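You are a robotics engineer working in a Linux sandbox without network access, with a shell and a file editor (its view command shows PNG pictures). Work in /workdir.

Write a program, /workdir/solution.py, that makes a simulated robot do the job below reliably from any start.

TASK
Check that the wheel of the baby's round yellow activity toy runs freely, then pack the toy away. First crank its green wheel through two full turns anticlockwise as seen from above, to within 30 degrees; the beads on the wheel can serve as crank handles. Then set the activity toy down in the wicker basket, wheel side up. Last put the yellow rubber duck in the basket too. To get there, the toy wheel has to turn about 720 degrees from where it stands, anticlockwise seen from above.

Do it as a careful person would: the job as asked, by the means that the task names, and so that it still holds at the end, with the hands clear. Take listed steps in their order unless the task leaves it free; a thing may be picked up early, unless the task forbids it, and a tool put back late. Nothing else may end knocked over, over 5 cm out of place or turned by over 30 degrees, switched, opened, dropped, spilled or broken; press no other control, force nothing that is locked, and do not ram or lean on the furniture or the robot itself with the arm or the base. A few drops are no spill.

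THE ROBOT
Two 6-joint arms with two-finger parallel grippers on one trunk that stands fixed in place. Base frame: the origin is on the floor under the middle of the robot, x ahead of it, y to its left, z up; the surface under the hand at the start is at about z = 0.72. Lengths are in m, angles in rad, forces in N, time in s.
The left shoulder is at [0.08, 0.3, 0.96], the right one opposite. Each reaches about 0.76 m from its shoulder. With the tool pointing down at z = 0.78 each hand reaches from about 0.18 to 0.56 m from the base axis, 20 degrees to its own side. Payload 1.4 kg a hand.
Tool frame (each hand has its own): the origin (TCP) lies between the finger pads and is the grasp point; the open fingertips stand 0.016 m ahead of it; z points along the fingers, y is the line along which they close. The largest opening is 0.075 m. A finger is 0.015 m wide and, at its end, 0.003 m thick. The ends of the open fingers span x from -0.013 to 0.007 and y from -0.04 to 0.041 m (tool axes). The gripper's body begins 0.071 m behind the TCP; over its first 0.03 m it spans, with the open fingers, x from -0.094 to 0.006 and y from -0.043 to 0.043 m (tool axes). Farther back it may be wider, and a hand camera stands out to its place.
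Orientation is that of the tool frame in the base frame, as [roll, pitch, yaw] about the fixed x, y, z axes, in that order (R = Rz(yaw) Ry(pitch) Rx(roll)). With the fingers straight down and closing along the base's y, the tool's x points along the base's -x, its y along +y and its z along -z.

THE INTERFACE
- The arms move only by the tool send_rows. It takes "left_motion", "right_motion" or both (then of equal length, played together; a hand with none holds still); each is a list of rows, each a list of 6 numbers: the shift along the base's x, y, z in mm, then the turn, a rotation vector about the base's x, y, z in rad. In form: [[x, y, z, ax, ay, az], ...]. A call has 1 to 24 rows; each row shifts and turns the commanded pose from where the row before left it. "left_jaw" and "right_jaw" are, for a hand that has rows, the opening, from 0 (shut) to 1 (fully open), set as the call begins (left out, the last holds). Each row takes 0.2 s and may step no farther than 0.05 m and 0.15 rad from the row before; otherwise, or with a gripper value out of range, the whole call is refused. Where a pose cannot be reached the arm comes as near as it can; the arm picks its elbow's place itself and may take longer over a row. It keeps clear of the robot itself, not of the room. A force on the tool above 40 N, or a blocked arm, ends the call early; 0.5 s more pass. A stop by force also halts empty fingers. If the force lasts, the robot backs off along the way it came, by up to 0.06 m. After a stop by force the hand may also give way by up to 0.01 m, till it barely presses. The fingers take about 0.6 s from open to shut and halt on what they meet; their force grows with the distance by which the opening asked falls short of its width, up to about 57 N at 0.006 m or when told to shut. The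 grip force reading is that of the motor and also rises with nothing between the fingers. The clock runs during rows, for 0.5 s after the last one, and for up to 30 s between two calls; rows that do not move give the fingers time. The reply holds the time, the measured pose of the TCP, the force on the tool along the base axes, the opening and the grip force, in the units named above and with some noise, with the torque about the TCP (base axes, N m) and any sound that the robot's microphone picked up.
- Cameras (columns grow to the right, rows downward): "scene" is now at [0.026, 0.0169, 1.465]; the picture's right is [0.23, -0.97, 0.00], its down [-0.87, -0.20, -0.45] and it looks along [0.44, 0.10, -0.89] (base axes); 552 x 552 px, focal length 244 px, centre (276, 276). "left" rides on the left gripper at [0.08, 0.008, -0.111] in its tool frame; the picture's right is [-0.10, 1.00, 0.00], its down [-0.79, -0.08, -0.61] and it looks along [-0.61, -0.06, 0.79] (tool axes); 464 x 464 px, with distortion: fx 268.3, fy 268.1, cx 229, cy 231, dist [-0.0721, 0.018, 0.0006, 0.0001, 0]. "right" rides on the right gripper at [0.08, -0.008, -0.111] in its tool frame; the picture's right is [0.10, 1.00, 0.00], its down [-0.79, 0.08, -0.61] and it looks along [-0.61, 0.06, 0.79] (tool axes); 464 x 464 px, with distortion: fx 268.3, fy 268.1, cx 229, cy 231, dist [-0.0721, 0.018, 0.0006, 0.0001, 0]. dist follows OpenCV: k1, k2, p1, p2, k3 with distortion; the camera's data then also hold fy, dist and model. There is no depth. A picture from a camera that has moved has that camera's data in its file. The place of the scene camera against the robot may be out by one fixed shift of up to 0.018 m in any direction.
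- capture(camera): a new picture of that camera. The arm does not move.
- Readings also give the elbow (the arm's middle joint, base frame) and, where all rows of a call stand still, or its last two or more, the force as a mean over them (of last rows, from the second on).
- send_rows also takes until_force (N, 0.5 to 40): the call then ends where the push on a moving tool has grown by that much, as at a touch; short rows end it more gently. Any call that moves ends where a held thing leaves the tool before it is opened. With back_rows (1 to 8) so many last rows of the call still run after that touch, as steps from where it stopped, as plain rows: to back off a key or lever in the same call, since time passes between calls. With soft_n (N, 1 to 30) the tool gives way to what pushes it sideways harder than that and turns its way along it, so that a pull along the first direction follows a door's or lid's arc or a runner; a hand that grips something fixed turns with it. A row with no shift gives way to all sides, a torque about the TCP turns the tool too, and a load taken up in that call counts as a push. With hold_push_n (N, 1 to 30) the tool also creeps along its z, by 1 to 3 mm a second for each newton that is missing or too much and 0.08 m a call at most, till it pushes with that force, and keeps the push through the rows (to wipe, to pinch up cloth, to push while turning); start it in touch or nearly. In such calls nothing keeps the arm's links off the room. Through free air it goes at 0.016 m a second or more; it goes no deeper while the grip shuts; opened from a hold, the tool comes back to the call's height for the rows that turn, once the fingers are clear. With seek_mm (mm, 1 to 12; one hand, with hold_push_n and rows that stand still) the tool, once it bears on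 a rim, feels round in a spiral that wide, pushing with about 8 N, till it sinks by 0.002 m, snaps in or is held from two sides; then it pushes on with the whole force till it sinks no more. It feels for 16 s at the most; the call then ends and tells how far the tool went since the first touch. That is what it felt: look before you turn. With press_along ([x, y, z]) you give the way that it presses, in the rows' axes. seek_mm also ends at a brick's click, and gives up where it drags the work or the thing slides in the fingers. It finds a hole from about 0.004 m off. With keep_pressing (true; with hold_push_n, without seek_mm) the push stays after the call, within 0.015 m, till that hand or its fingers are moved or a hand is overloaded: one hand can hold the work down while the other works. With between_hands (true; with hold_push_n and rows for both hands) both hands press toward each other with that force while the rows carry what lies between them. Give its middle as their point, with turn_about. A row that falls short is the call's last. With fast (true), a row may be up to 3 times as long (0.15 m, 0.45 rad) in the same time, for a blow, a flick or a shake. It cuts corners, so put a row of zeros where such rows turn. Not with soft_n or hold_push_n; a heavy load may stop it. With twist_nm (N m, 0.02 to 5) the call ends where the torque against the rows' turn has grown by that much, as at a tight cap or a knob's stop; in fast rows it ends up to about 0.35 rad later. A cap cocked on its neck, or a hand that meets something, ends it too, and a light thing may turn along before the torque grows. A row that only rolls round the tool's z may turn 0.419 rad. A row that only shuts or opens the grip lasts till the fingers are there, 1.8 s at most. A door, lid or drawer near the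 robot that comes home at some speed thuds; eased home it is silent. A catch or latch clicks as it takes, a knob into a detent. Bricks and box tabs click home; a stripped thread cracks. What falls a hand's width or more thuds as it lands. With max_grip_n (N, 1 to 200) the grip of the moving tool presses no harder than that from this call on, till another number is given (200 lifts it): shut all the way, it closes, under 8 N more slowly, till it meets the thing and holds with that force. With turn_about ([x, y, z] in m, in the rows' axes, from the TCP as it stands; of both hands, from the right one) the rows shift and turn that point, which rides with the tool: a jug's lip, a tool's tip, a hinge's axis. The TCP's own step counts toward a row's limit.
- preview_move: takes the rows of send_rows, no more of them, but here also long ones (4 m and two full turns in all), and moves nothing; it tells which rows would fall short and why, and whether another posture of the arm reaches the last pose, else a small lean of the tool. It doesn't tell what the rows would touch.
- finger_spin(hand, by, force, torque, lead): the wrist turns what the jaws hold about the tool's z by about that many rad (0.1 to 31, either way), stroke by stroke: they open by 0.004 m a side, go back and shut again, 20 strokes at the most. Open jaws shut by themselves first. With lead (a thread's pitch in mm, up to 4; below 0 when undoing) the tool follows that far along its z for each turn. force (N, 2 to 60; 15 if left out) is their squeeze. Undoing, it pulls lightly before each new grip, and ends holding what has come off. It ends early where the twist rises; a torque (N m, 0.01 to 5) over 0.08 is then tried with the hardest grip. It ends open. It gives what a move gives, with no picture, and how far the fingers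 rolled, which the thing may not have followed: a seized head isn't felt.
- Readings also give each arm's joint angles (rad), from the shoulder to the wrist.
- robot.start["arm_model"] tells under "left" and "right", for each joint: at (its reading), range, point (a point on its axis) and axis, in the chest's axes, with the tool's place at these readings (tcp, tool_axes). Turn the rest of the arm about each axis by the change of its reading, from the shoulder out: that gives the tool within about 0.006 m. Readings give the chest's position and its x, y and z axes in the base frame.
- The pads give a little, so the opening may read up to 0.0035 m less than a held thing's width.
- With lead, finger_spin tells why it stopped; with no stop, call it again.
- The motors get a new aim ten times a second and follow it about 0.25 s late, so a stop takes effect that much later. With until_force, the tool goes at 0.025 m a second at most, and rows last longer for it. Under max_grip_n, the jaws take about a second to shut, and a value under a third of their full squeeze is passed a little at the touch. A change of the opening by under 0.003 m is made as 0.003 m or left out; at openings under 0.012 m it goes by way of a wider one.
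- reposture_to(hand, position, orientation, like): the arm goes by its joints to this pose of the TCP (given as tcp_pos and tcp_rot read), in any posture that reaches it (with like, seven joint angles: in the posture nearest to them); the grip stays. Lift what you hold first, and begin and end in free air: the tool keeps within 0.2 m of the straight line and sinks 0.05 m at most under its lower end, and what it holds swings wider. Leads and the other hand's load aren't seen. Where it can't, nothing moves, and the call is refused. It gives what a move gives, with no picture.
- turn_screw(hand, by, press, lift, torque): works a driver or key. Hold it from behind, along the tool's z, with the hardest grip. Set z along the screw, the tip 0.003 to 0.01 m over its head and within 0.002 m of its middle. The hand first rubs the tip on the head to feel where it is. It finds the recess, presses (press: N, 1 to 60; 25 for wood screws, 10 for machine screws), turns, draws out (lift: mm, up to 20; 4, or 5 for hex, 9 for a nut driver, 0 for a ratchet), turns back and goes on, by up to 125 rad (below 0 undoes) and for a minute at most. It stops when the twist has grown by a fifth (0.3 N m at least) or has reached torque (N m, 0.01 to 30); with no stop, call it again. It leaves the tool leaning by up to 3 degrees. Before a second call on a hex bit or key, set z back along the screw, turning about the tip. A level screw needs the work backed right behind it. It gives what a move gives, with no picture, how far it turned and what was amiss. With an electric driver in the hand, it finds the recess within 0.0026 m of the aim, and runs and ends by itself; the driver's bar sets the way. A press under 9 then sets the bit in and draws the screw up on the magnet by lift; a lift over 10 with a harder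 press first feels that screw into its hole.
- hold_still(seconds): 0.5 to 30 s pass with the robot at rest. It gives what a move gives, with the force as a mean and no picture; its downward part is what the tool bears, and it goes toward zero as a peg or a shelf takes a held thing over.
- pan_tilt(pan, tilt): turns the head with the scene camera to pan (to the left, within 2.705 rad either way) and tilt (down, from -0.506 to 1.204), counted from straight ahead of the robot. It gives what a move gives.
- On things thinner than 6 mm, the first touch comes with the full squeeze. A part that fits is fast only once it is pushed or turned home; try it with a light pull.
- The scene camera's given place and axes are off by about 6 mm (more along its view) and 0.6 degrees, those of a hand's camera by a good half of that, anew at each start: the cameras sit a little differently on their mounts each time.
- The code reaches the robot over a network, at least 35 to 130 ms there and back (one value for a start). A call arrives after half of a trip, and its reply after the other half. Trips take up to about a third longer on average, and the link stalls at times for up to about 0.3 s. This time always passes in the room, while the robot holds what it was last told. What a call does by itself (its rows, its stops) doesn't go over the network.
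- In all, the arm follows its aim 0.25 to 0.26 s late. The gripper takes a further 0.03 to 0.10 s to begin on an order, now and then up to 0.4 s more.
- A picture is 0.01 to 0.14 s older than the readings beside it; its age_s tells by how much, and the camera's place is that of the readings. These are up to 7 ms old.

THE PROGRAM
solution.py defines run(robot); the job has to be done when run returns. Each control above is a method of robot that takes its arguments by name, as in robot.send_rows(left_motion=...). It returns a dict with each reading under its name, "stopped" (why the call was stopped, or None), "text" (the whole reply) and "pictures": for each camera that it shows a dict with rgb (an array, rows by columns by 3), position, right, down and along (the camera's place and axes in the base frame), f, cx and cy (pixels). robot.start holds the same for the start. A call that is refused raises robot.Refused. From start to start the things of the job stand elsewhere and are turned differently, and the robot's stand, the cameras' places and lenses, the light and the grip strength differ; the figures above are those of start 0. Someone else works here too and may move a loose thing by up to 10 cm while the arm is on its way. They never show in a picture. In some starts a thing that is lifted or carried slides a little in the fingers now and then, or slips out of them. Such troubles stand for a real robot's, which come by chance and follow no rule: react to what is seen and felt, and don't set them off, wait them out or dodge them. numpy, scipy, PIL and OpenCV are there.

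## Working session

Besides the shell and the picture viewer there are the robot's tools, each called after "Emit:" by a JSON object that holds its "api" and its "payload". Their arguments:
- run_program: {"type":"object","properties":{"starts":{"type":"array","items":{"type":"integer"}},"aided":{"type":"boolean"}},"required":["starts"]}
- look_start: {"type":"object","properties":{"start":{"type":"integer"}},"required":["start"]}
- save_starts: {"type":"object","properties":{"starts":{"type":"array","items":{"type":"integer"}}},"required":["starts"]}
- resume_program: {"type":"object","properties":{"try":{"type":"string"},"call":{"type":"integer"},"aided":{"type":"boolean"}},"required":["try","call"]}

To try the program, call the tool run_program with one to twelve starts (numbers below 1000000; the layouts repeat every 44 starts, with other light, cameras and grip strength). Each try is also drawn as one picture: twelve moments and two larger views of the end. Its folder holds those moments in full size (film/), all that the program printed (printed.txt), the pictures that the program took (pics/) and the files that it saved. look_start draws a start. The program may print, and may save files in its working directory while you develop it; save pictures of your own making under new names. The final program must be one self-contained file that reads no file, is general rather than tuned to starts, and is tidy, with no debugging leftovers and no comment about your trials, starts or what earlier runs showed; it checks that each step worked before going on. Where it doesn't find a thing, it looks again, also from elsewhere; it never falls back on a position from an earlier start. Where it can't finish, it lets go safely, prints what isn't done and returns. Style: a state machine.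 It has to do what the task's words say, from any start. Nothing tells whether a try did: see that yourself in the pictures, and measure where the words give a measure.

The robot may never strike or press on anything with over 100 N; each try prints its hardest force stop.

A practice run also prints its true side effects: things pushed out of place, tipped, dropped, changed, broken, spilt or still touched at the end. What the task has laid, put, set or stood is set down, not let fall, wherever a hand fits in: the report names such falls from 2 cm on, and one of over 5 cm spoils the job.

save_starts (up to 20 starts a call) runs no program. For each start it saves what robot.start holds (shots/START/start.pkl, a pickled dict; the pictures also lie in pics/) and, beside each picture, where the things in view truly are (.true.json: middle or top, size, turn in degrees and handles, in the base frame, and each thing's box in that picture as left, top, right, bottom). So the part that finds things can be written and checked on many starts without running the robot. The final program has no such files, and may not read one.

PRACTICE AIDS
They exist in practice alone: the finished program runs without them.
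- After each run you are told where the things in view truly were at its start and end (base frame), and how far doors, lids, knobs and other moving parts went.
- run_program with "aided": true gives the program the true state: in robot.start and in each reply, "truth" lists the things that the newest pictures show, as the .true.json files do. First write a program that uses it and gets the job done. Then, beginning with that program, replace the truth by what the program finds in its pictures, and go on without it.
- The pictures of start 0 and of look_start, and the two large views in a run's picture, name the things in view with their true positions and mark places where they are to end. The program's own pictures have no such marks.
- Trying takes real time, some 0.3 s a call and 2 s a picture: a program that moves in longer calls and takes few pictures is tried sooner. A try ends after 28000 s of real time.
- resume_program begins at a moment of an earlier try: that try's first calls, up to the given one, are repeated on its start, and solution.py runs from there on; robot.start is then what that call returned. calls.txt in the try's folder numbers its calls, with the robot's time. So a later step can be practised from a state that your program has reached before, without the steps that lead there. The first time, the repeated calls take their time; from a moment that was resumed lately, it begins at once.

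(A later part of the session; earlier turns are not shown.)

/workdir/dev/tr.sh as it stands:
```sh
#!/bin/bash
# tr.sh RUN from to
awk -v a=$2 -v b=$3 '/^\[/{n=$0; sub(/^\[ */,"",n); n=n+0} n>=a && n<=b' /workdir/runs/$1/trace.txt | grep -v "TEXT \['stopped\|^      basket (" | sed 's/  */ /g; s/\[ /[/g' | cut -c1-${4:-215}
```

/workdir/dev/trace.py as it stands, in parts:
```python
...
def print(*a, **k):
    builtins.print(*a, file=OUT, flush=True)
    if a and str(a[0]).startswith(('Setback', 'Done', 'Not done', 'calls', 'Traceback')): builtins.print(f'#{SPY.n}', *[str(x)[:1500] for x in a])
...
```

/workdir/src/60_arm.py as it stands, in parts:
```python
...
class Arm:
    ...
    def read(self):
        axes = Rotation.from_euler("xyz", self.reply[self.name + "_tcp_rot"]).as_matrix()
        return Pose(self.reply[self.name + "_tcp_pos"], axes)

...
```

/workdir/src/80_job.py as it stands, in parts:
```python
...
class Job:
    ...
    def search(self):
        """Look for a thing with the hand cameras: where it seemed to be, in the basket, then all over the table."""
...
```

```bash
cd /workdir; cat src/70_plan.py src/60_arm.py
```

```text
# ---------------------------------------------------------------- planning

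@dataclass
class Plan:
    """A grip on a thing, and its purpose: a stroke of the wheel, or a move to the basket or to a spot on the table."""
    cost: float
    arm: Arm
    thing: Thing
    yaw: float
    tilt: float
    stroke: float = 0.0
    stopovers: tuple = None

    def grip(self):
        return self.thing.grip(self.yaw, self.tilt).shifted(CRANK_RISE * UP * bool(self.stroke))


def shortfall(value, least, ample, scale):
    """A cost that grows as a value sinks below ample, and is infinite below the least."""
    return np.where(value < least, np.inf, (np.maximum(ample - value, 0) / scale) ** 2)


def pose_costs(room, arm, thing, positions, axes):
    """What it costs to have the hand at these poses round the thing, and just behind them; infinite if it cannot be.

    An outstretched arm costs extra, since it jerks when it is to move by a little.
    """
    positions, axes = np.broadcast_arrays(positions[..., None], axes)
    ends = [positions[..., 0] - back * axes[..., 2] for back in (0, HOVER)]
    reserves = np.array([arm.reserves(end, axes) for end in ends])
    costs = shortfall(reserves.min((0, 1)), 0.05, 0.3, 0.15) + shortfall(reserves[0, 0], 0, 0.36, 0.12)
    costs += (np.arccos(np.clip(-axes[..., 2, 2], -1, 1)) / 0.35) ** 2
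    near = np.isfinite(costs)
    clearance = np.minimum(*(room.clearance(end[near], axes[near], hand_balls(thing.opening), thing) for end in ends))
    costs[near] += shortfall(clearance, 0.004, 0.025, 0.01)
    return costs


def entry_costs(room, arm, thing, positions, axes):
    """What it costs to close in for these grips: the camera must see the thing, and what has failed is shunned."""
    cameras = positions + axes @ (HAND_CAMERA - HOVER * UP)
    shares = np.linspace(0.1, 0.9, 9)
    sight_lines = cameras[..., None, :] + shares[:, None] * (thing.pinch() - cameras)[..., None, :]
    costs = shortfall((room.basket_distance(sight_lines) - 0.03 * shares).min(-1), -1, 0, 0.007)
    for failed_arm, failed in thing.failed_grips:
        if failed_arm is arm and np.linalg.norm(failed.p - thing.pinch()) < 0.04:
            costs += 4 * np.exp(-((axes - failed.R) ** 2).sum((-1, -2)) / 0.4)
    return costs + thing.awkwardness(axes) + 0.5 * (np.linalg.norm(arm.tool.p - thing.pinch()) > 0.15)


def pick_costs(room, arm, thing):
    """By tilt and yaw: the cost of gripping the thing where it is."""
    grips = thing.grips(*np.meshgrid(GRIP_YAWS, thing.tilts))
    change = np.arccos(np.clip(((grips[1] * arm.tool.R).sum((-1, -2)) - 1) / 2, -1, 1))
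    away = np.linalg.norm(arm.tool.p - thing.pinch()) > 0.15
    costs = pose_costs(room, arm, thing, *grips) + entry_costs(room, arm, thing, *grips)
    return costs + (0.5 if away else 0.4 * change)


def spot_costs(room, arm, thing, spots):
    """By spot, tilt and yaw: the cost of holding the thing at each of these pinch points."""
    offsets, axes = thing.level_grips(*np.meshgrid(GRIP_YAWS, thing.tilts))
    return pose_costs(room, arm, thing, spots[:, None, None] + offsets, axes)


def fit_costs(room, thing, spots):
    """By spot and by the turn of the hand on the way: the cost of the thing's lying there."""
    axes = yawed(thing.follows_hand * GRIP_YAWS) @ thing.level_axes()
    clearance = room.clearance(spots[:, None] - axes @ thing.pinch_point, axes, thing.balls, thing, table=False)
    return shortfall(clearance, 0.0, 0.03, 0.012) + thing.turn_cost * GRIP_YAWS ** 2


def plan_move(room, arm, thing, spots, extra):
    """The cheapest grip with which this arm can take the thing to one of the spots, each with its extra cost."""
    pick = pick_costs(room, arm, thing)
    if np.isinf(pick).all() or not len(spots):
        return Plan(np.inf, arm, thing, 0.0, 0.0)
    hold, fit = spot_costs(room, arm, thing, spots), fit_costs(room, thing, spots) + np.reshape(extra, (-1, 1))
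    half = len(GRIP_YAWS) // 2
    total = pick + np.min([(np.roll(hold, half - k, 2) + fit[:, k, None, None]).min(0) for k in range(2 * half)], 0)
    tilt, yaw = np.unravel_index(total.argmin(), total.shape)
    return Plan(total.min(), arm, thing, GRIP_YAWS[yaw], thing.tilts[tilt])


def plan_stopover(room, arms, thing, to_crank=False):
    """A move to a spot on the table from which an arm can easily take the thing on to the basket."""
    spots, extra = room.table_spots(thing)
    slots = room.basket_spots(thing)
    fit = fit_costs(room, thing, slots).min(1)
    holds = np.array([spot_costs(room, arm, thing, spots) for arm in arms])
    into_basket = np.array([(spot_costs(room, arm, thing, slots).min(2) + fit[:, None]).min(0) for arm in arms])
    onward = (holds.min(3) + into_basket[:, None]).min((0, 2))
    if to_crank:
        onward += maximum_filter1d(holds[:, :, :len(CRANK_TILTS)], 16, mode="wrap").min((0, 2, 3))
    useful = np.isfinite(onward) & (np.linalg.norm((spots - thing.pinch())[:, :2], axis=1) > 0.03)
    stopovers = spots[useful], (extra + onward)[useful]
    plan = min((plan_move(room, arm, thing, *stopovers) for arm in arms), key=lambda plan: plan.cost)
    plan.cost, plan.stopovers = plan.cost + 3 + 5 * thing.stopovers_made, stopovers
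    return plan


def plan_packing(room, arms, thing):
    """The next move of a thing toward the basket: straight in, or by way of a stopover if that is easier."""
    plans = [plan_move(room, arm, thing, room.basket_spots(thing), 0.0) for arm in arms]
    return min(plans + [plan_stopover(room, arms, thing)], key=lambda plan: plan.cost)


def plan_stroke(room, arm, angle):
    """The cheapest grip with which this arm can make the next stroke of the wheel, with so much still to turn."""
    spacing, way = GRIP_YAWS[1] - GRIP_YAWS[0], 1 if angle > 0 else -1
    grips = room.toy.grips(*np.meshgrid(GRIP_YAWS, CRANK_TILTS))
    worst = hold = pose_costs(room, arm, room.toy, *grips)
    start, best = entry_costs(room, arm, room.toy, *grips), Plan(np.inf, arm, room.toy, 0.0, 0.0)
    for steps in range(1, int(np.ceil(min(abs(angle), 3.14) / spacing)) + 1):
        worst = np.maximum(worst, np.roll(hold, -way * steps, 1))
        stroke = min(steps * spacing, abs(angle))
        costs = worst + start + 3 * min(abs(angle), np.pi) / stroke
        if stroke >= min(abs(angle), 1.5) and costs.min() < best.cost:
            tilt, yaw = np.unravel_index(costs.argmin(), costs.shape)
            best = Plan(costs.min(), arm, room.toy, GRIP_YAWS[yaw], CRANK_TILTS[tilt], way * stroke)
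    return best


def plan_cranking(room, arms, angle):
    """The next stroke of the wheel; a toy that stands awkwardly for it is first moved to a better spot."""
    stroke = min((plan_stroke(room, arm, angle) for arm in arms), key=lambda plan: plan.cost)
    if stroke.cost < 7.5 + 10 * (room.toy.stopovers_made + room.packed(room.toy)):
        return stroke
    stopover = plan_stopover(room, arms, room.toy, to_crank=True)
    return stopover if stopover.cost < 4 * stroke.cost else stroke


def plan_place(room, arm, spots, extra):
    """The tool pose at which the arm's load rests on the best of the spots; None if it can reach none."""
    thing = arm.load
    fit = fit_costs(room, thing, spots) + np.reshape(extra, (-1, 1))
    fit += 3 * np.linalg.norm((spots - thing.pinch())[:, :2], axis=1, keepdims=True)
    grip = arm.in_hand.inverse()
    for thing_axes in (thing.level_axes(), thing.pose.R):
        turned = yawed(GRIP_YAWS) @ thing_axes
        positions, axes = spots[:, None] + turned @ (grip.p - thing.pinch_point), turned @ grip.R
        total = fit + pose_costs(room, arm, thing, positions, axes)
        if np.isfinite(total).any():
            spot, yaw = np.unravel_index(total.argmin(), total.shape)
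            return Pose(positions[spot, yaw], axes[yaw])
    return None


def stance_clearance(room, arm, stances):
    """The clearance of the hand and its load in these stances."""
    balls = hand_balls(arm.gap)
    if arm.load:
        balls = np.r_[balls, np.c_[arm.in_hand.apply(arm.load.balls[:, :3]), arm.load.balls[:, 3]]]
    return room.clearance(*arm.unfold(stances), balls, arm.load)


def plan_sidestep(room, arm):
    """The level shift that takes the arm's load away from whatever is close beside it; none if it is clear."""
    shifts = np.concatenate([[[0, 0]]] + [radius * circle(12) for radius in (0.015, 0.03, 0.045)])
    shifts = np.insert(shifts, 2, 0, 1)
    stances = np.array([arm.stance(arm.tool.shifted(shift + 0.02 * UP)) for shift in shifts])
    costs = shortfall(stance_clearance(room, arm, stances), -1, 0.035, 0.01) + np.linalg.norm(shifts, axis=1) / 0.015
    costs += shortfall(arm.slack(*arm.unfold(stances)), -1, 0.15, 0.04)
    return shifts[costs.argmin()]


def raised(room, arm, stance, height, may_draw_in=True):
    """The stance lifted to a height; where the arm is too short for that, the hand leans outward or draws in."""
    stance = np.r_[stance[:2], max(height, stance[2]), stance[3:]]
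    leans, draws = np.meshgrid(np.arange(0, 0.9, 0.05), np.arange(0, 0.21 if may_draw_in else 0.01, 0.02))
    options = stance - np.multiply.outer(leans, np.eye(6)[4]) - np.multiply.outer(draws, np.eye(6)[1])
    costs = leans / 0.15 + draws / 0.05 + 200 * np.maximum(0.1 - arm.slack(*arm.unfold(options)), 0)
    costs += 300 * np.maximum(0.02 - stance_clearance(room, arm, options), 0)
    return options[np.unravel_index(costs.argmin(), costs.shape)]


def route_fault(room, arm, stances):
    """How much clearance or slack a way lacks, beyond what its ends lack already."""
    positions, axes = arm.unfold(stances)
    clearance, slack = stance_clearance(room, arm, stances), arm.slack(positions, axes)
    needed = np.full(len(stances), 0.025)
    for end in (0, -1):
        beside = np.linalg.norm((positions - positions[end])[:, :2], axis=1)
        needed = np.minimum(needed, clearance[end] - 0.003 + 0.4 * beside)
    return max((needed - clearance).max(), (min(slack[0], slack[-1], 0.04) - 0.02 - slack.min()) / 10, 0)


def plan_route(room, arm, goal):
    """Stances along the lowest safe way to a pose: straight, or up, across and down; a folded arm first moves out."""
    here, last = arm.stance(arm.tool), arm.stance(goal)
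    makeshifts = []
    for first in (here, here + [0, 0.04, 0.015, 0, 0, 0]):
        middle = (first + last) / 2
        vias = [[], [raised(room, arm, middle, 0)]]
        heights = np.arange(max(first[2], last[2]), 1.05, 0.025)
        for via in chain(vias, ([raised(room, arm, stance, z) for stance in (first, middle, last)] for z in heights)):
            corners = [here, first, *via, last]
            fault = route_fault(room, arm, np.r_[[here], arm.along(corners, 0.015, 0.1)])
            route = arm.along(corners, *((0.02, 0.07) if arm.load else (0.035, 0.12)))
            if fault > 0:
                makeshifts.append((fault, route))
            elif arm.can_follow(route):
                return route
    for fault, route in sorted(makeshifts, key=lambda makeshift: makeshift[0]):
        if fault < 0.015 and arm.can_follow(route):
            return route
    raise Setback(f"the {arm.name} arm has no clear way")


# ---------------------------------------------------------------- an arm

class Arm:
    """One arm with its hand and camera.

    The hand truly points some degrees away from where the motors read it; `skew` holds that turn, in axes that
    swing with the arm. `tool` and all goals are true poses, `read` and `aim` are in the motors' terms.
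    """

    def __init__(self, robot, name):
        self.robot, self.name, self.reply = robot, name, robot.start
        self.base = (np.array(robot.start["chest position"]) + robot.start["arm_model"][name]["point"][0]) * [1, 1, 0]
        self.aim, self.skew = self.read, np.zeros(3)
        self.tool_in_camera = View(robot.start["pictures"][name]).given.inverse() * self.read
        self.mount_shifts, self.margin = [], 0.0
        self.load, self.in_hand = None, None
        self.view(robot.start["pictures"][name])

    @property
    def read(self):
        axes = Rotation.from_euler("xyz", self.reply[self.name + "_tcp_rot"]).as_matrix()
        return Pose(self.reply[self.name + "_tcp_pos"], axes)

    @property
    def gap(self):
        return self.reply[self.name + "_finger_gap"]

    @property
    def tool(self):
        return self.skewed(self.read, 1)

    @property
    def trail(self):
        """How far the hand stays above its aim."""
        return self.read.p[2] - self.aim.p[2]

    def bearing(self, points):
        return np.arctan2(points[..., 1] - self.base[1], points[..., 0] - self.base[0])

    def skewed(self, pose, sign):
        pivot = pose.apply(ROLL_AXIS)
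        return pose.turned(sign * yawed(self.bearing(pivot)) @ self.skew, pivot)

    def view(self, picture):
        if len(self.mount_shifts) < 3 and self.load is None and self.gap > 0.066:
            shift = camera_shift(View(picture), self.tool_in_camera, self.gap)
            self.mount_shifts += [] if shift is None else [shift]
        view = View(picture, np.median(self.mount_shifts or [np.zeros(3)], 0))
        view.pose = self.tool * (view.given * self.tool_in_camera).inverse() * view.pose
        return view

    def look(self):
        return self.view(self.robot.capture(camera=self.name)["pictures"][self.name])

    def level_by(self, seen):
        """Learn the skew from a thing that is known to stand level; returns the thing's corrected pose."""
        pivot, correction = self.read.apply(ROLL_AXIS), righting(seen.R[:, 2])
        skew = self.skew + correction @ yawed(self.bearing(pivot))
        if np.linalg.norm(skew) > 0.14:
            return seen
        self.skew = skew
        return seen.turned(correction, pivot)

    def reserves(self, positions, axes):
        """What is left at these tool poses: first of the reach (tenths of a metre), then of the joints' ranges."""
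        pivots = positions + axes @ ROLL_AXIS - self.base
        axes = turn(-self.skew) @ yawed(-np.arctan2(pivots[..., 1], pivots[..., 0])) @ axes
        wrists = np.stack([np.hypot(pivots[..., 0], pivots[..., 1]), 0 * pivots[..., 0], pivots[..., 2]], -1)
        wrists = wrists + axes @ (WRIST - ROLL_AXIS)
        axes = yawed(-np.arctan2(wrists[..., 1], wrists[..., 0])) @ axes
        x, z = axes[..., 0], axes[..., 2]
        side, pitch = np.arcsin(np.clip(z[..., 1], -1, 1)), np.arctan2(z[..., 0], z[..., 2]) % (2 * np.pi)
        roll = np.arctan2(x[..., 1] / np.cos(side), x[..., 0] * np.cos(pitch) - x[..., 2] * np.sin(pitch))
        out = np.hypot(wrists[..., 0], wrists[..., 1]) - SHOULDER[0] - WRIST_LINK * np.sin(pitch)
        rise = wrists[..., 2] - SHOULDER[1] - WRIST_LINK * np.cos(pitch)
        span = np.hypot(out, rise)
        bend = np.arccos(np.clip((span ** 2 - UPPER_ARM ** 2 - FOREARM ** 2) / (2 * UPPER_ARM * FOREARM), -1, 1))
        shoulder = np.arctan2(out, rise) - np.arctan2(FOREARM * np.sin(bend), UPPER_ARM + FOREARM * np.cos(bend))
        elbow = bend + FOREARM_BEND
        return np.array([10 * (UPPER_ARM + FOREARM - span), 2.06 - abs(roll), 1.2 - abs(side), 3.05 - elbow,
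                         2 * (1.536 - abs(pitch - shoulder - elbow)), 2.05 - shoulder, shoulder + 1.0,
                         1.9 - abs(self.bearing(positions))]) - self.margin

    def slack(self, positions, axes):
        return self.reserves(positions, axes).min(0)

    def stance(self, pose):
        """A pose as bearing, reach, height, two leans and a roll; straight lines in these terms suit the arm."""
        bearing = self.bearing(pose.p)
        axes = yawed(-bearing) @ pose.R @ FINGERS_DOWN
        lean = -righting(axes[:, 2])
        roll = Pose(pose.p, turn(-lean) @ axes).yaw
        return np.array([bearing, np.hypot(*(pose.p - self.base)[:2]), pose.p[2], lean[0], lean[1], roll])

    def unfold(self, stances):
        """The positions and axes of stances."""
        bearing, reach, height, lean_x, lean_y, roll = np.moveaxis(np.asarray(stances, float), -1, 0)
        positions = self.base + np.stack([reach * np.cos(bearing), reach * np.sin(bearing), height], -1)
        return positions, yawed(bearing) @ turn(np.stack([lean_x, lean_y, 0 * roll], -1)) @ yawed(roll) @ FINGERS_DOWN

    @staticmethod
    def along(corners, step, swing):
        """Stances from the first corner through the others, at most a step and a swing apart."""
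        stances = []
        for first, last in zip(corners, corners[1:]):
            change = last - first
            length = np.linalg.norm(change[:3] * [max(first[1], last[1]), 1, 1])
            angle = np.linalg.norm([change[3], change[4], change[0] + change[5]]) + 0.5 * abs(change[0])
            stances += list(np.linspace(first, last, int(np.ceil(max(length / step, angle / swing))) + 1)[1:])
        return np.array(stances or corners[-1:])

    def aims(self, stances):
        return [self.skewed(Pose(*pose), -1) for pose in zip(*self.unfold(stances))]

    def motion(self, aims):
        """The rows that lead the commanded pose through these aims, under their argument's name."""
        return {self.name + "_motion": [np.r_[1000 * (last.p - first.p), rotvec(last.R @ first.R.T)].tolist()
                                        for first, last in zip([self.aim] + aims, aims)]}

    def can_follow(self, stances):
        """Ask the robot whether it reaches these stances in turn."""
        aims = self.aims(stances[::-1][::len(stances) // 24 + 1][::-1])
        return "fall short" not in self.robot.preview_move(**self.motion(aims))["text"]

    def send(self, aims, **options):
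        """Step the commanded pose through these aims."""
        steps = []
        for first, last in zip([self.aim] + aims, aims):
            distance, angle = first.apart(last)
            count = int(max(distance / 0.045, angle / 0.14)) + 1
            steps += [first.toward(last, (k + 1) / count) for k in range(count)]
        for start in range(0, len(steps), 24):
            batch = steps[start:start + 24]
            self.reply = self.robot.send_rows(**self.motion(batch), **options)
            self.aim = self.read if self.reply["stopped"] else batch[-1]
            self.check_load()
            if self.reply["stopped"]:
                raise Setback(f"the {self.name} arm {self.reply['stopped']}")
            if "out of reach" in self.reply["text"]:
                self.margin = min(self.margin + 0.04, 0.12)
                self.take_aim()
                raise Setback(f"the {self.name} arm fell short")

    def check_load(self):
        """Carry the load's believed pose along, and notice if the fingers have closed on nothing."""
        thing = self.load
        if thing and self.holds(thing):
            thing.pose = self.tool * self.in_hand
        elif thing:
            self.load = None
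            thing.lose()
            raise Setback(f"the {thing.name} slipped out of the {self.name} hand")

    def take_aim(self):
        """Command the present pose outright, since a move that was cut short leaves the commanded pose unknown."""
        self.aim = self.read
        self.reply = self.robot.reposture_to(
            hand=self.name, position=self.reply[self.name + "_tcp_pos"],
            orientation=self.reply[self.name + "_tcp_rot"], like=self.reply[self.name + "_joint angles"])

    def holds(self, thing):
        return thing.widths[0] < self.gap < thing.widths[1]

    def follow(self, stances):
        self.send(self.aims(stances))
        distance, angle = self.read.apart(self.aim)
        if distance > 0.035 or angle > 0.15:
            self.relax()
            raise Setback(f"the {self.name} arm did not get where it was sent")

    def glide(self, goal, step, swing=0.06):
        """Go straight to a pose nearby."""
        self.follow(self.along([self.stance(self.tool), self.stance(goal)], step, swing))

    def nudge(self, shift, swing=np.zeros(3), step=0.012):
        """Move the commanded pose in a straight line."""
        count = int(np.linalg.norm(shift) / step) + 1
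        goal = self.aim.turned(swing, self.aim.p).shifted(shift)
        self.send([self.aim.toward(goal, (k + 1) / count) for k in range(count)])

    def settle(self, goal, tolerance):
        """Go to a pose nearby, correcting for the give and the friction of the joints."""
        for attempt in range(7):
            shift = goal.p - self.tool.p
            straining = attempt and np.linalg.norm(self.aim.p + shift - self.read.p) > 0.025
            if straining or self.tool.within(goal, tolerance):
                return
            self.nudge(shift, rotvec(goal.R @ self.tool.R.T))

    def relax(self):
        """Stop pushing on whatever the hand touches."""
        self.send([self.read])

    def set_jaws(self, opening, squeeze=200):
        self.send([self.aim], max_grip_n=squeeze, **{self.name + "_jaw": min(opening / FULL_OPENING, 1.0)})
```

```bash
cd /workdir; dev/tr.sh 024_start109 0 600 | grep -v "toy q.*miss \[-\?[0-9.]* -\?[0-9.]* -\?[0-9]\.[0-9]* *\]" | cut -c1-170 | head -120; cat src/00_head.py
```

```text
[0 0.0] survey
 basket by head (array([0.392, 0.157, 0.725]), -1.6, 0.96)
[5 7.8] calibrate
 basket by head (array([0.392, 0.158, 0.725]), -1.3, 0.8)
 #9 basket by hand (array([0.409, 0.13 , 0.721]), -3.1, 3.6, 0.48) was [0.392 0.158 0.725] None None
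[9 13.0] survey
 basket by head (array([0.397, 0.141, 0.719]), -1.5, 0.96)
[12 18.4] decide
 plan right activity toy cost 14.1 yaw 1 tilt 24 stroke 0 stop True
[12 18.4] approach
 #18 toy q 0.87 at [0.594 -0.11 0.727] yaw -3 lean 0.0 in tool [7.7 10.7 88.7] miss [-26.1 -16.5 69. ] turned 0.0 skew [-2.8 -4. ] gap 0.071 
[18 27.3] decide
 plan right activity toy cost 15.2 yaw 0 tilt 32 stroke 0 stop True
[18 27.3] approach
 #23 toy q 0.69 at [0.591 -0.112 0.727] yaw -3 lean 0.0 in tool [-3.7 -1.3 70.6] miss [-32.6 -10.1 45.5] turned 0.0 skew [-3.1 -4. ] gap 0.071 
[23 30.3] grip
 #26 toy q 0.71 at [0.594 -0.11 0.726] yaw -2 lean 0.0 in tool [2. 1.4 42. ] miss [-14.1 -6.8 23.3] turned 0.0 skew [-3.3 -4.3] gap 0.071 
[37 41.4] lift
 #39 toy q 0.57 at [0.574 -0.111 0.745] yaw -2 lean 0.8 in tool [2.9 -0.1 13.3] turned 0.3 skew [-3.1 -4.3] gap 0.0559 
[39 43.2] carry_to_table
 #42 toy q 0.55 at [0.467 -0.107 0.759] yaw -2 lean 2.4 in tool [2.8 -0.1 13.2] turned 0.7 skew [-3.1 -4.3] gap 0.0559 
 lowered: miss [4.1 1.6 -10.4] trail [0.5 -1.2 10.6] z [21.9 14.9 12.9 8.8 5.1 2.6 -1.6 -5.5 -6.2 -6.7 -7.2] Fz [-0.1, -0.4, 0.7, -0.1, -0.3, 0.1, 0.0, 0.8, 0.9, 3.7, 4.7
[53 55.4] release
 #57 toy q 0.83 at [0.481 -0.104 0.726] yaw -3 lean 0.0 in tool [2.5 -2.1 74.7] miss [-27.7 -8.1 53.4] turned -1.0 skew [-3. -3.9] gap 0.0709 
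[57 58.9] survey
 basket by head (array([0.397, 0.141, 0.719]), -1.6, 0.97)
[60 64.2] decide
 plan right activity toy cost 4.4 yaw -55 tilt 8 stroke 160 stop False
[60 64.2] approach
 #65 toy q 0.88 at [0.482 -0.103 0.734] yaw -4 lean 0.0 in tool [-5.1 0.2 77.6] miss [-10.9 2.7 62.3] turned -1.6 skew [-0.8 -4.2] gap 0.0709 
[65 71.9] decide
 plan right activity toy cost 3.9 yaw -55 tilt 8 stroke 160 stop False
[65 71.9] approach
 #70 toy q 0.87 at [0.482 -0.102 0.734] yaw -4 lean 0.0 in tool [2.3 0.9 83.1] miss [-6.5 2. 68.4] turned -1.5 skew [-0.7 -4. ] gap 0.0709 
[70 74.7] grip
 #73 toy q 0.84 at [0.481 -0.102 0.734] yaw -4 lean 0.0 in tool [-1.6 -0.3 38.7] miss [-3.3 2.2 24. ] turned -1.6 skew [-0.4 -3.7] gap 0.0709 
[80 82.9] crank
 #86 toy q 0.94 at [0.487 -0.107 0.736] yaw 4 lean 0.0 in tool [5. -3.4 70.7] miss [2.3 -7. 56.5] turned 149.1 skew [-0.3 -4.9] gap 0.0706 
[86 93.6] decide
 plan right activity toy cost 4.0 yaw -74 tilt 8 stroke 180 stop False
[86 93.6] approach
 #92 toy q 0.90 at [0.491 -0.101 0.735] yaw 5 lean 0.0 in tool [-2.1 11.2 75. ] miss [-12.3 0.5 60.3] turned 148.5 skew [0. -3.9] gap 0.0706 
[92 102.4] grip
 #95 toy q 0.87 at [0.491 -0.1 0.734] yaw 5 lean 0.0 in tool [-0.8 0.7 40. ] miss [-2.7 2.2 25.3] turned 148.4 skew [0.1 -3.7] gap 0.0706 
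[107 114.6] crank
 #113 toy q 0.93 at [0.493 -0.105 0.736] yaw 9 lean 0.0 in tool [4.2 -3.2 68.6] miss [2.9 -7.8 54.4] turned 324.1 skew [-0.2 -5. ] gap 0.0706 
[113 126.0] decide
 plan right activity toy cost 4.1 yaw -74 tilt 8 stroke 180 stop False
[113 126.0] approach
 #119 toy q 0.86 at [0.498 -0.099 0.735] yaw 9 lean 0.0 in tool [-3.7 10.9 73.4] miss [-13.2 1.8 58.5] turned 323.6 skew [-0.1 -3.8] gap 0.0706 
[119 134.8] grip
 #122 toy q 0.86 at [0.498 -0.098 0.734] yaw 9 lean 0.0 in tool [0.2 0.8 40. ] miss [-2.2 1.3 25.5] turned 323.8 skew [0. -3.6] gap 0.0706 
[131 144.6] crank
 #137 toy q 0.92 at [0.5 -0.102 0.737] yaw 15 lean 0.0 in tool [2.7 -3.5 68.1] miss [2.9 -8.7 53.7] turned 496.6 skew [-0.1 -4.9] gap 0.0707 
[137 155.9] decide
 plan right activity toy cost 5.4 yaw -54 tilt 16 stroke 130 stop False
[137 155.9] approach
 #142 toy q 0.86 at [0.504 -0.098 0.734] yaw 15 lean 0.0 in tool [-6.1 9.2 77.9] miss [-21.8 5.4 59.8] turned 496.3 skew [-0.6 -3.2] gap 0.0707 
[142 163.3] decide
 plan right activity toy cost 5.3 yaw -54 tilt 16 stroke 140 stop False
[142 163.3] approach
 #147 toy q 0.84 at [0.503 -0.097 0.733] yaw 15 lean 0.0 in tool [-3.5 4.4 72.3] miss [-17.8 6.7 54.4] turned 496.2 skew [-0.6 -3.1] gap 0.0707 
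[147 166.1] grip
 #150 toy q 0.82 at [0.504 -0.096 0.732] yaw 15 lean 0.0 in tool [1.3 0.5 41.4] miss [-6. 3. 25.6] turned 496.1 skew [-0.7 -3.1] gap 0.0707 
[168 182.8] crank
 #174 toy q 0.90 at [0.508 -0.094 0.735] yaw 24 lean 0.0 in tool [2.2 -4.6 72.4] miss [2.9 -20. 55.7] turned 627.6 skew [-1.1 -5.5] gap 0.0709 
[174 192.7] decide
 plan right activity toy cost 4.2 yaw -35 tilt 16 stroke 90 stop False
[174 192.7] approach
 #179 toy q 0.87 at [0.509 -0.09 0.733] yaw 24 lean 0.0 in tool [-4.6 8.8 77.2] miss [-19.9 -3.4 59.6] turned 626.9 skew [-1.2 -3.6] gap 0.0709 
[179 199.1] decide
 plan right activity toy cost 4.4 yaw -25 tilt 24 stroke 93 stop False
[179 199.1] approach
 #184 toy q 0.83 at [0.509 -0.091 0.73 ] yaw 24 lean 0.0 in tool [0.8 1.8 78.2] miss [-25.8 -0.7 57.6] turned 627.7 skew [-1.9 -3.3] gap 0.0709 
[184 202.3] grip
 #187 toy q 0.75 at [0.509 -0.09 0.729] yaw 24 lean 0.0 in tool [0.7 0.5 41.1] miss [-11.7 -0.3 23.3] turned 627.2 skew [-1.9 -3.3] gap 0.0709 
[208 221.2] crank
 #213 toy q 0.85 at [0.511 -0.085 0.733] yaw 29 lean 0.0 in tool [-0.5 -6.3 72.5] miss [-2.7 -30.7 51. ] turned 715.7 skew [-2. -6.1] gap 0.0712 
[213 229.0] survey
 basket by head (array([0.397, 0.141, 0.72 ]), -1.6, 0.91)
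[217 236.8] decide
 plan left activity toy cost 9.7 yaw 40 tilt 32 stroke 0 stop False
[217 236.8] approach
 #223 toy q 0.74 at [0.504 -0.086 0.749] yaw 32 lean 0.0 in tool [-0. 1.1 68. ] miss [-30.2 -0.5 44.9] turned 716.0 skew [0.8 3.7] gap 0.071 
[223 247.6] decide
 plan left activity toy cost 8.6 yaw 41 tilt 32 stroke 0 stop False
[223 247.6] approach
 #228 toy q 0.73 at [0.503 -0.088 0.749] yaw 32 lean 0.0 in tool [-2.5 -3.8 69.4] miss [-32.9 3.6 44.8] turned 715.8 skew [0.9 3.7] gap 0.071 
[228 250.7] grip
 #231 toy q 0.71 at [0.505 -0.086 0.749] yaw 33 lean 0.0 in tool [0.6 2.1 40.2] miss [-15.4 -2.1 21.3] turned 715.3 skew [0.8 3.7] gap 0.071 
[238 258.9] lift
 #241 activity toy NOT SEEN 
[241 262.5] carry_to_basket
 #244 toy q 0.49 at [0.441 0.141 0.89 ] yaw -18 lean 1.2 in tool [2.5 -0.3 13.5] turned 745.2 skew [0.7 3.7] gap 0.0558 
[244 267.9] carry_to_table
 #247 toy q 0.59 at [0.472 -0.1 0.771] yaw -18 lean 1.7 in tool [2. -0.3 13.7] turned 745.6 skew [0.7 3.7] gap 0.0558 
 lowered: miss [2.7 -1.6 13.1] trail [-1.6 1.5 10.2] z [12.9 12.3 11.3 11.1 11.1] Fz [-0.9, -0.9, 3.2, 2.2, 1.6]
[252 278.6] release
 #256 toy q 0.79 at [0.476 -0.107 0.752] yaw -16 lean 0.0 in tool [-1. -4.2 71.1] miss [-25.3 15.6 49.2] turned 743.5 skew [0.4 4. ] gap 0.0709 
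[256 282.0] survey
 basket by head (array([0.397, 0.141, 0.72 ]), -1.6, 0.95)
[260 290.6] decide
 plan right activity toy cost 3.7 yaw 65 tilt 8 stroke -24 stop False
[260 290.6] approach
 #266 toy q 0.94 at [0.481 -0.104 0.735] yaw -20 lean 0.0 in tool [-1.9 -8.2 99.9] miss [-5.9 -13.5 84.6] turned 744.1 skew [-0.8 -4.9] gap 0.0712 
[266 300.4] decide
 plan right activity toy cost 3.2 yaw -35 tilt 8 stroke -24 stop False
[266 300.4] approach
 #271 toy q 0.84 at [0.485 -0.101 0.734] yaw -20 lean 0.0 in tool [-9.2 3.6 77.2] miss [-15.1 -0.2 61.6] turned 743.8 skew [-0.7 -4. ] gap 0.0712 
[271 306.1] grip
 #274 toy q 0.77 at [0.484 -0.1 0.733] yaw -20 lean 0.0 in tool [-0.3 1. 39.9] miss [-3.1 -0.5 25.3] turned 743.6 skew [-0.6 -3.6] gap 0.0712 
[279 312.6] crank
 #284 toy q 0.86 at [0.485 -0.099 0.735] yaw -20 lean 0.0 in tool [-2.9 5.4 68.7] miss [-9.5 2.3 53.7] turned 720.4 skew [-0.4 -3.7] gap 0.071 
[284 317.9] survey
 basket by head (array([0.397, 0.141, 0.72 ]), -1.7, 0.94)
[287 323.4] decide
 plan left activity toy cost 6.9 yaw 13 tilt 24 stroke 0 stop False
[287 323.4] approach
 #293 toy q 0.82 at [0.477 -0.105 0.75 ] yaw -17 lean 0.0 in tool [2. -7. 70.4] miss [-16.2 18. 51.4] turned 719.9 skew [0.4 4. ] gap 0.0709 
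[293 334.3] decide
"""Crank the activity toy's wheel twice round, then pack the toy and the rubber duck into the basket."""
from dataclasses import dataclass
from functools import cached_property
from itertools import chain

import cv2
import numpy as np
from scipy.ndimage import map_coordinates, maximum_filter1d
from scipy.spatial.transform import Rotation

UP = np.array([0.0, 0.0, 1.0])
FINGERS_DOWN = np.diag([-1.0, 1.0, -1.0])
TABLE_Z = 0.72

WHEEL_GOAL = np.radians(720)
MAX_STEPS, MAX_SETBACKS = 300, 14

# The toy, in its own frame: the origin is on its underside, below the wheel's axle.
TOY_TOP = 0.033
WHEEL_CENTRE = np.array([0.0, 0.0, 0.0378])
WHEEL_RADIUS = 0.028
BEAD_CIRCLE, BEAD_Z = 0.0171, 0.0456
KEYS = np.array([[-0.045, -0.036, 0.0339], [0.045, -0.036, 0.0339]])
KEY_RADIUS = 0.0105
LABEL = np.array([[-0.035, 0.037, 0.0335], [0.035, 0.037, 0.0335], [0.035, 0.067, 0.0335], [-0.035, 0.067, 0.0335]])

# The basket: the origin is on its underside, in the middle, and x runs along its length.
BASKET_HEIGHT, BASKET_FLOOR = 0.13, 0.008
RIM_HALF, RIM_CORNER, RIM_TUBE = np.array([0.18, 0.125]), 0.033, 0.008
FOOT_HALF, FOOT_CORNER = np.array([0.1575, 0.1025]), 0.02
FLOOR_HALF = np.array([0.151, 0.096])

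# The duck as ellipsoids (centre, radii): head, beak, body, rump, wings. The origin is on its underside, x ahead.
DUCK = np.array([[0.0161, 0, 0.0542, 0.0214, 0.0215, 0.021], [0.0371, 0, 0.0516, 0.0054, 0.0135, 0.0046],
                 [-0.0059, 0, 0.0208, 0.0358, 0.0345, 0.0246], [-0.0275, 0, 0.0248, 0.0167, 0.0281, 0.016],
                 [-0.0013, 0.0327, 0.0261, 0.014, 0.0035, 0.0091], [-0.0013, -0.0327, 0.0261, 0.014, 0.0035, 0.0091]])
DUCK_HEAD, DUCK_MIDDLE, DUCK_AREA = DUCK[0, :3], np.array([0.0, 0.0, 0.031]), 0.004

# A finger as its hand's camera sees it: tool x, y beyond the pad's face, tool z.
FINGER_OUTLINE = np.array([[-0.0308, 0, -0.019], [-0.0068, 0, 0.0142], [0.0055, 0, 0.0157],
                           [0.005, 0.0035, 0.0183], [0.007, 0.0058, -0.005], [0.008, 0.0095, -0.022]])

# The robot's build.
SHOULDER = np.array([0.02, 0.96])
UPPER_ARM, FOREARM, FOREARM_BEND, WRIST_LINK = 0.264, 0.2523, 0.2406, 0.074
ROLL_AXIS, WRIST = np.array([-0.044, 0.0, 0.0]), np.array([-0.044, 0.0, -0.1664])
PLATE_MIDDLE, PLATE_HALF = np.array([0.035, 0.0, 0.86]), np.array([0.13, 0.44, 0.02])
HAND_CAMERA, FULL_OPENING = np.array([0.08, 0.0, -0.111]), 0.075

# The hand's bearings that are weighed up, its tilts for cranking, and how far behind a grip it stops to look.
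GRIP_YAWS, CRANK_TILTS = np.radians(np.arange(-180, 180, 10)), np.radians([0, 8, 16, 24])
HOVER = 0.065

# To keep the toy's body still while cranking, the fingertips grip higher than for carrying and bear down on the wheel.
CRANK_RISE, CRANK_PRESS = 0.0011, 0.003


class Setback(Exception):
    """A step did not work out."""


@dataclass
class Sighting:
    pose: "Pose"
    quality: float
    dial: float = 0.0
```

```bash
cd /workdir; cat src/50_things.py; cat dev/ed.py
```

```text
# ---------------------------------------------------------------- the things and the room

class Thing:
    """Something to be carried. `pose` is where it is believed to be; None while it is lost."""

    def __init__(self):
        self.pose, self.seen_near = None, False
        self.top_side = UP
        self.stopovers_made = 0
        self.missed_at, self.failed_grips = [], []

    def lose(self):
        self.pose, self.seen_near = None, False

    def pinch(self):
        return self.pose.apply(self.pinch_point)

    def level_axes(self):
        """Its axes as it would rest on a level surface."""
        return turn(righting(self.pose.R @ self.top_side)) @ self.pose.R

    def grip(self, yaw, tilt):
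        return Pose(*self.grips(np.asarray(yaw), np.asarray(tilt)))


class Toy(Thing):
    """The activity toy; it is cranked and carried by the rim of its wheel."""
    name = "activity toy"
    middle, radius, pinch_point = np.array([0, 0, TOY_TOP / 2]), 0.092, WHEEL_CENTRE
    opening, widths, squeeze = 0.071, (0.049, 0.061), 200
    follows_hand, turn_cost = 0.82, 1.0
    tilts, tolerance = np.radians(np.arange(0, 41, 8)), np.array([0.0025, 0.0009, 0.025])
    balls = np.r_[np.c_[slab_outline(10 * UP, middle, 0.071, 1e-3, 2.48, 2, 16), np.full(16, 0.0165)],
                  [[0, 0, 0.026, 0.026]]]

    def pinch_height(self):
        return WHEEL_CENTRE[2]

    @staticmethod
    def level_grips(yaws, tilts):
        """Tool offsets from the pinch point, and tool axes, that keep the fingertips just off the toy's top."""
        axes = tool_axes(yaws, tilts)
        behind = np.stack([np.cos(yaws), np.sin(yaws), 0 * yaws], -1) * np.maximum(0.008 - 0.011 * tilts, 0)[..., None]
        return -behind - 0.0036 * UP - axes @ [0.006, 0, 0.016], axes

    def grips(self, yaws, tilts):
        offsets, axes = self.level_grips(yaws, tilts)
        lean = turn(-righting(self.pose.R[:, 2]))
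        return self.pinch() + offsets @ lean.T, lean @ axes

    def awkwardness(self, axes):
        """Fingers that come down beside a key are avoided."""
        closing = (axes[..., 1] @ self.pose.R)[..., :2]
        return 0.6 * np.clip((abs(closing @ unit(KEYS[:, :2]).T).max(-1) - 0.93) / 0.07, 0, 1)


class Duck(Thing):
    """The rubber duck; it is carried by its head."""
    name = "rubber duck"
    middle, radius, pinch_point = DUCK_MIDDLE, 0.044, DUCK_HEAD
    opening, widths, squeeze = 0.068, (0.028, 0.07), 30
    follows_hand, turn_cost = 1.0, 0.15
    tilts, tolerance = np.radians(np.arange(-24, 57, 8)), np.array([0.004, 0.0035, 0.06])
    balls = np.array([[*DUCK_HEAD, 0.022], [0.033, 0, 0.052, 0.011], [-0.006, 0.009, 0.025, 0.027],
                      [-0.006, -0.009, 0.025, 0.027], [-0.02, 0, 0.024, 0.024], [0.01, 0, 0.021, 0.022]])

    def pinch_height(self):
        axes = self.level_axes()
        return duck_depth(axes) + axes[2] @ (DUCK_HEAD - DUCK_MIDDLE)

    @staticmethod
    def level_grips(yaws, tilts):
        axes = tool_axes(yaws, tilts)
        return -axes @ [-0.004, 0, 0.003], axes

    def grips(self, yaws, tilts):
        offsets, axes = self.level_grips(yaws, tilts)
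        return self.pinch() + offsets, axes

    def awkwardness(self, axes):
        """The jaws are best kept off the beak and the body."""
        closing = axes[..., 1] @ self.pose.R
        return 2 * closing[..., 0] ** 2 + 8 * (closing @ unit(DUCK[2, :3] - DUCK_HEAD)) ** 2


def hand_balls(opening):
    """The hand as balls (centre in the tool's frame, radius)."""
    finger = np.array([[-0.001, 0.002, 0.010, 0.007], [-0.006, 0.003, -0.008, 0.013], [-0.004, 0.008, -0.04, 0.013],
                       [-0.032, 0.004, -0.032, 0.012], [-0.004, 0.014, -0.066, 0.013], [-0.045, 0.012, -0.062, 0.015],
                       [-0.08, 0.012, -0.068, 0.013]]) + [0, opening / 2, 0, 0]
    side = np.r_[finger, [[-0.074, 0.025, -0.088, 0.022], [-0.014, 0.025, -0.088, 0.022]]]
    spine = [[-0.044, 0, -0.13, 0.04], [-0.044, 0, -0.18, 0.045], [-0.044, 0, -0.24, 0.04]]
    return np.r_[side, side * [1, -1, 1, 1], spine, [[0.035, 0, -0.12, 0.02], [*HAND_CAMERA, 0.03]]]


def box_distance(points, half):
    beyond = abs(points) - half
    return np.linalg.norm(np.maximum(beyond, 0), axis=-1) + np.minimum(beyond.max(-1), 0)


class Room:
    """What is known of the table and of what stands on it."""
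    CELL, CORNER, CLUTTER_TOP = 0.01, np.array([-0.3, -1.0]), TABLE_Z + 0.07

    def __init__(self):
        self.toy, self.duck, self.basket = Toy(), Duck(), None
        self.clutter_distance = np.ones((201, 141), np.float32)
        self.proven = np.zeros((0, 2), np.float32)

    def map_clutter(self, view):
        """Note the other things on the table, known by their strong colours."""
        vivid = cv2.morphologyEx(view.colours["vivid"] * (1 - toy_cover(view, self.toy.pose)),
                                 cv2.MORPH_OPEN, np.ones((3, 3), np.uint8))
        vivid = cv2.morphologyEx(vivid, cv2.MORPH_CLOSE, np.ones((5, 5), np.uint8))
        cells = np.stack(np.meshgrid(np.arange(141), np.arange(201)), -1) * self.CELL + self.CORNER
        taken = np.min([sample(vivid, view.project(np.insert(cells, 2, TABLE_Z + height, -1)))
                        for height in (0.02, 0.04)], 0) > 0.4
        taken &= box_distance(self.basket.local(np.insert(cells, 2, TABLE_Z, -1))[..., :2], RIM_HALF) > 0.02
        self.clutter_distance = cv2.distanceTransform(np.uint8(~taken), cv2.DIST_L2, 5) * self.CELL - 0.015

    def note_footprints(self):
        """Whatever has stood somewhere proves that the table reaches there."""
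        points = [self.basket.apply(rounded_box(FOOT_HALF, FOOT_CORNER, 0.1))[:, :2]]
        points += [thing.pose.apply(thing.middle)[:2] + 0.8 * thing.radius * circle(12)
                   for thing in (self.toy, self.duck) if thing.pose]
        self.proven = cv2.convexHull(np.float32(np.concatenate([self.proven] + points)))[:, 0]

    def move_basket(self, seen):
        """Take over a new pose of the basket; what lies in it goes along."""
        yaw = seen.yaw if self.basket is None else self.basket.yaw + wrap(2 * (seen.yaw - self.basket.yaw)) / 2
        basket = Pose([seen.p[0], seen.p[1], TABLE_Z], yawed(yaw))
        for thing in (self.toy, self.duck):
            if self.packed(thing):
                thing.pose = basket * self.basket.inverse() * thing.pose
        self.basket = basket

    def packed(self, thing):
        if thing.pose is None or self.basket is None:
            return False
        middle = self.basket.local(thing.pose.apply(thing.middle))
        return (abs(middle[:2]) < FLOOR_HALF).all() and middle[2] < BASKET_HEIGHT - 0.025

    def basket_distance(self, points):
        local = self.basket.local(points)
        rise = np.clip(local[..., 2:] / (BASKET_HEIGHT - RIM_TUBE), 0, 1)
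        inner = FLOOR_HALF + rise * (RIM_HALF - 2 * RIM_TUBE - FLOOR_HALF)
        inside = -box_distance(local[..., :2], inner - 0.018) + 0.018
        outside = box_distance(local[..., :2], RIM_HALF - RIM_CORNER) - RIM_CORNER
        return self.prism_distance(np.maximum(inside, outside), local[..., 2] - BASKET_HEIGHT)

    @staticmethod
    def prism_distance(beside, above):
        return np.hypot(np.maximum(beside, 0), np.maximum(above, 0)) + np.minimum(np.maximum(beside, above), 0)

    def clearance(self, positions, axes, balls, without=None, table=True):
        """The least distance from the balls, set at each of these poses, to anything else."""
        points = positions[..., None, :] + balls[:, :3] @ np.swapaxes(axes, -1, -2)
        clutter = sample(self.clutter_distance - 1, (points[..., :2] - self.CORNER) / self.CELL) + 1
        distances = [box_distance(points - PLATE_MIDDLE, PLATE_HALF),
                     self.prism_distance(clutter, points[..., 2] - self.CLUTTER_TOP)]
        if table:
            distances.append(points[..., 2] - TABLE_Z)
        if self.basket:
            distances.append(self.basket_distance(points))
        for thing in (self.toy, self.duck):
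            if thing.pose and thing is not without:
                beside = np.linalg.norm((points - thing.pose.apply(thing.middle))[..., :2], axis=-1) - thing.radius
                top = (thing.pose.apply(thing.balls[:, :3])[:, 2] + thing.balls[:, 3]).max()
                distances.append(self.prism_distance(beside, points[..., 2] - top))
        return (np.min(distances, 0) - balls[:, 3]).min(-1)

    def basket_spots(self, thing):
        """Pinch points for the thing on the basket's floor: the toy goes to one end, the duck where there is room."""
        if thing is self.toy:
            spots = np.array([[-0.05, 0], [0.05, 0]])
        else:
            spots = np.stack(np.meshgrid(np.arange(-0.13, 0.131, 0.01), np.arange(-0.06, 0.061, 0.015)), -1)
        return self.basket.apply(np.insert(spots.reshape(-1, 2), 2, BASKET_FLOOR + thing.pinch_height(), -1))

    def has_room_for(self, thing):
        spots = self.basket_spots(thing)
        return np.isfinite(fit_costs(self, thing, spots)).any()

    def table_spots(self, thing):
        """Pinch points for the thing on the open table, and a cost for those near the limit of its known extent."""
        low, high = self.proven.min(0), self.proven.max(0)
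        spots = np.stack(np.meshgrid(*[np.arange(a, b, 0.02) for a, b in zip(low, high)]), -1).reshape(-1, 2)
        depth = np.array([cv2.pointPolygonTest(self.proven, spot.tolist(), True) for spot in spots])
        spots = np.insert(spots, 2, TABLE_Z + thing.pinch_height(), -1)
        free = (depth > 0.03) & (box_distance(self.basket.local(spots)[:, :2], RIM_HALF) > 0.6 * thing.radius)
        free &= self.clearance(spots, np.eye(3), np.array([[0, 0, 0, 0.8 * thing.radius]]), thing, table=False) > 0
        return spots[free], (np.maximum(0.07 - depth[free], 0) / 0.03) ** 2


def sub(path, old, new):
    s=open(path).read(); assert s.count(old)==1,(path,old,s.count(old)); open(path,'w').write(s.replace(old,new))
def between(path, a, b, new):
    s=open(path).read(); i=s.index(a); j=s.index(b,i) if b else len(s); open(path,'w').write(s[:i]+new+s[j:])
H,G,V,TO,D,B,T,A,P,J=['/workdir/src/'+n for n in '00_head.py 10_geometry.py 20_view.py 30_toy.py 35_duck.py 40_basket.py 50_things.py 60_arm.py 70_plan.py 80_job.py'.split()]
```

```bash
cd /workdir; python3 - <<'E'
import re,glob
for r in sorted(glob.glob('runs/02[1-4]_*'))+sorted(glob.glob('runs/014_*')):
    try: L=open(r+'/trace.txt').read().split('\n')
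    except: continue
    out=[];last=None;arm=None
    for i,l in enumerate(L):
        m=re.search(r'plan (\w+)',l)
        if m: arm=m.group(1)[0]
        m=re.search(r'(toy|duck) q .* at \[\s*([-\d.]+)\s+([-\d.]+)\s+([-\d.]+)\s*\]',l)
        if m: last=m
        if re.search(r'\] lift',l) and last: out.append(f"{arm}{last.group(1)[0]}{(float(last.group(4))-0.72)*1000:+.0f}")
        m=re.search(r'lowered: miss \[\s*([-\d.]+)\s+([-\d.]+)\s+([-\d.]+)',l)
        if m: out.append(f"(low {m.group(3)})")
    print(r[5:],' '.join(out))
E
ls runs/024_start109 runs/024_start109/pics | head -30; grep -n "24[0-9]" runs/024_start109/calls.txt | head -12 | cut -c1-200
```

```text
021_start65 rt+6 (low -10.4) lt+29 (low 6.8) rd+17 (low -13.4) ld+36 (low -0.3)
021_start67 rt+21 lt+18 (low -0.8) rd+47 (low 12.7) ld+32 (low 1.1)
021_start71 rt+15 (low 3.6) rd+27 (low -0.5)
021_start72 lt+20 (low 0.1) rd+32 rd+33 (low 3.1) ld+34 (low -2.2)
021_start74 lt+27 (low 5.3) rd+22 (low -10.5) ld+37 (low 0.2)
021_start88 rt+17 (low -0.7) lt+20 (low -1.2) rd+33 (low -0.3) ld+34 (low -1.5)
021_start91 rt+19 (low 2.4) lt+21 (low 1.1) rd+39 (low 3.6) ld+35 (low -0.1)
021_start92 rt+10 (low -3.8) lt+12 (low -6.9) rd+18 (low -9.3) ld+30 (low -3.1)
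022_start100 lt+18 (low -2.9) rd+25 (low -7.2) ld+34 (low -1.6)
022_start101 rt+17 (low -0.5) lt+21 (low 1.) rd+32 (low -0.1) rd+32 (low -0.1) ld+34 ld+34 (low -0.5)
022_start102 rt+15 (low -0.4) rd+32 (low 0.2) rd+32 (low -0.6)
022_start103 rt+15 (low -1.1) lt+19 lt+19 lt+19 (low 0.3) rd+29 (low -1.7) ld+36 (low 3.)
022_start104 lt+27 (low 4.4) rd+26 (low -4.1) ld+35 (low 0.5)
022_start93 lt+17 (low -0.7) rd+31 (low 1.5) ld+30 ld+32 (low -2.6)
022_start94 rt+17 (low 0.1) lt+18 (low -1.2) rd+30 (low -0.2) ld+34 (low -1.2)
022_start95 lt+15 lt+14 lt+18 (low -3.8) rd+34 rd+35 (low 3.5) ld+33 (low -1.6)
022_start96 lt+22 (low 4.4) rd+30 (low 0.6) ld+33 (low -0.4)
022_start97 rt+16 (low 1.5) rd+31 (low -0.2)
022_start98 rt+18 (low 1.8) lt+17 (low -2.) rd+37 (low 7.6) ld+32 (low -4.)
022_start99 rt+19 rt+19 (low 1.8) lt+20 (low -2.5) rd+44 (low 11.9) ld+31 ld+32 (low -2.4)
024_start102 rt+15 rt+16 (low -0.3) rd+29 (low -2.6)
024_start105 lt+15 (low -1.6) rd+28 (low -2.1) ld+31 (low -1.8)
024_start106 rt+15 (low -1.9) lt+21 (low 0.3) rd+30 (low -1.9) ld+37 (low -0.6)
024_start107 lt+18 (low -2.) rd+25 (low -5.6) ld+29 (low -6.7)
024_start108 lt+19 (low -0.9) rd+29 (low -1.2) ld+34 (low -2.3)
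024_start109 rt+6 (low -10.4) lt+29 (low 13.1) lt+30 (low 8.3) rd+16 (low -13.7) ld+36 (low 1.3)
024_start110 lt+20 (low -1.) rd+33 (low 2.6) ld+34 (low -0.1)
024_start111 rt+20 (low 3.2) lt+18 (low -1.4) rd+46 (low 11.7) ld+31 (low -3.9)
024_start112 lt+17 (low -2.1) rd+33 (low 0.4) ld+31 (low -4.)
024_start113 lt+21 (low 1.2) rd+34 (low 2.1) ld+35 (low 0.7)
024_start114 lt+17 (low -3.7) rd+30 (low -1.6) ld+32 (low -0.9)
024_start115 rt+16 (low 3.8) rd+27 (low -1.3)
014_start20 lt+22 (low -0.7) rd+30 (low 0.1) ld+36 (low -0.3)
014_start21 rt+8 (low -9.4) lt+28 (low 7.4) rd+17 (low -12.4) rd+28 (low 0.9)
014_start22 lt+20 (low -0.) rd+35 (low 8.8)
014_start23 rt+21 (low 3.4) lt+18 (low -1.9) rd+46 rd+46 (low 10.7) ld+30 (low -1.)
014_start24 lt+15 (low -5.1) rd+32 (low 1.1) ld+32 (low -2.2)
014_start25 lt+21 (low 0.3) rd+31 (low -0.9) ld+35 (low -1.1)
014_start26 lt+17 (low -3.8) rd+31 (low -1.4) ld+32 (low -0.8)
014_start27 rt+15 (low -1.3) rt+16 (low 2.3) rt+16 rt+16 rt+16 rt+16 rt+16 rt+15 (low -1.5) rt+16 (low -1.4) rt+16 rt+16 (low -1.2) rt+16
014_start28 lt+21 (low 0.4) rd+32 (low 3.) ld+34 (low -2.)
014_start29 lt+18 (low -0.5) rd+31 (low 1.7) ld+30 (low -2.7)
014_start30 lt+27 (low 5.8) rd+28 (low -2.8) ld+37 (low 0.2)
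014_start31 lt+18 (low -3.7) rd+29 rd+28 (low -2.7) ld+31 (low -2.4)
runs/024_start109:
calls.txt
film
film.png
log.pkl
pics
printed.txt
solution.py
trace.txt

runs/024_start109/pics:
000_left.json
000_left.png
000_right.json
000_right.png
000_scene.json
000_scene.png
006_scene.json
006_scene.png
010_scene.json
010_scene.png
011_left.json
011_left.png
015_scene.json
015_scene.png
022_right.json
022_right.png
028_right.json
028_right.png
031_right.json
219:219 243.3 s send_rows
220:220 245.9 s send_rows
221:221 246.8 s reposture_to
222:222 247.6 s send_rows
223:223 247.7 s capture
224:224 248.3 s preview_move
225:225 249.1 s send_rows
226:226 249.9 s reposture_to
240:240 262.5 s send_rows
241:241 262.6 s capture
242:242 263.0 s preview_move
243:243 267.9 s send_rows
```

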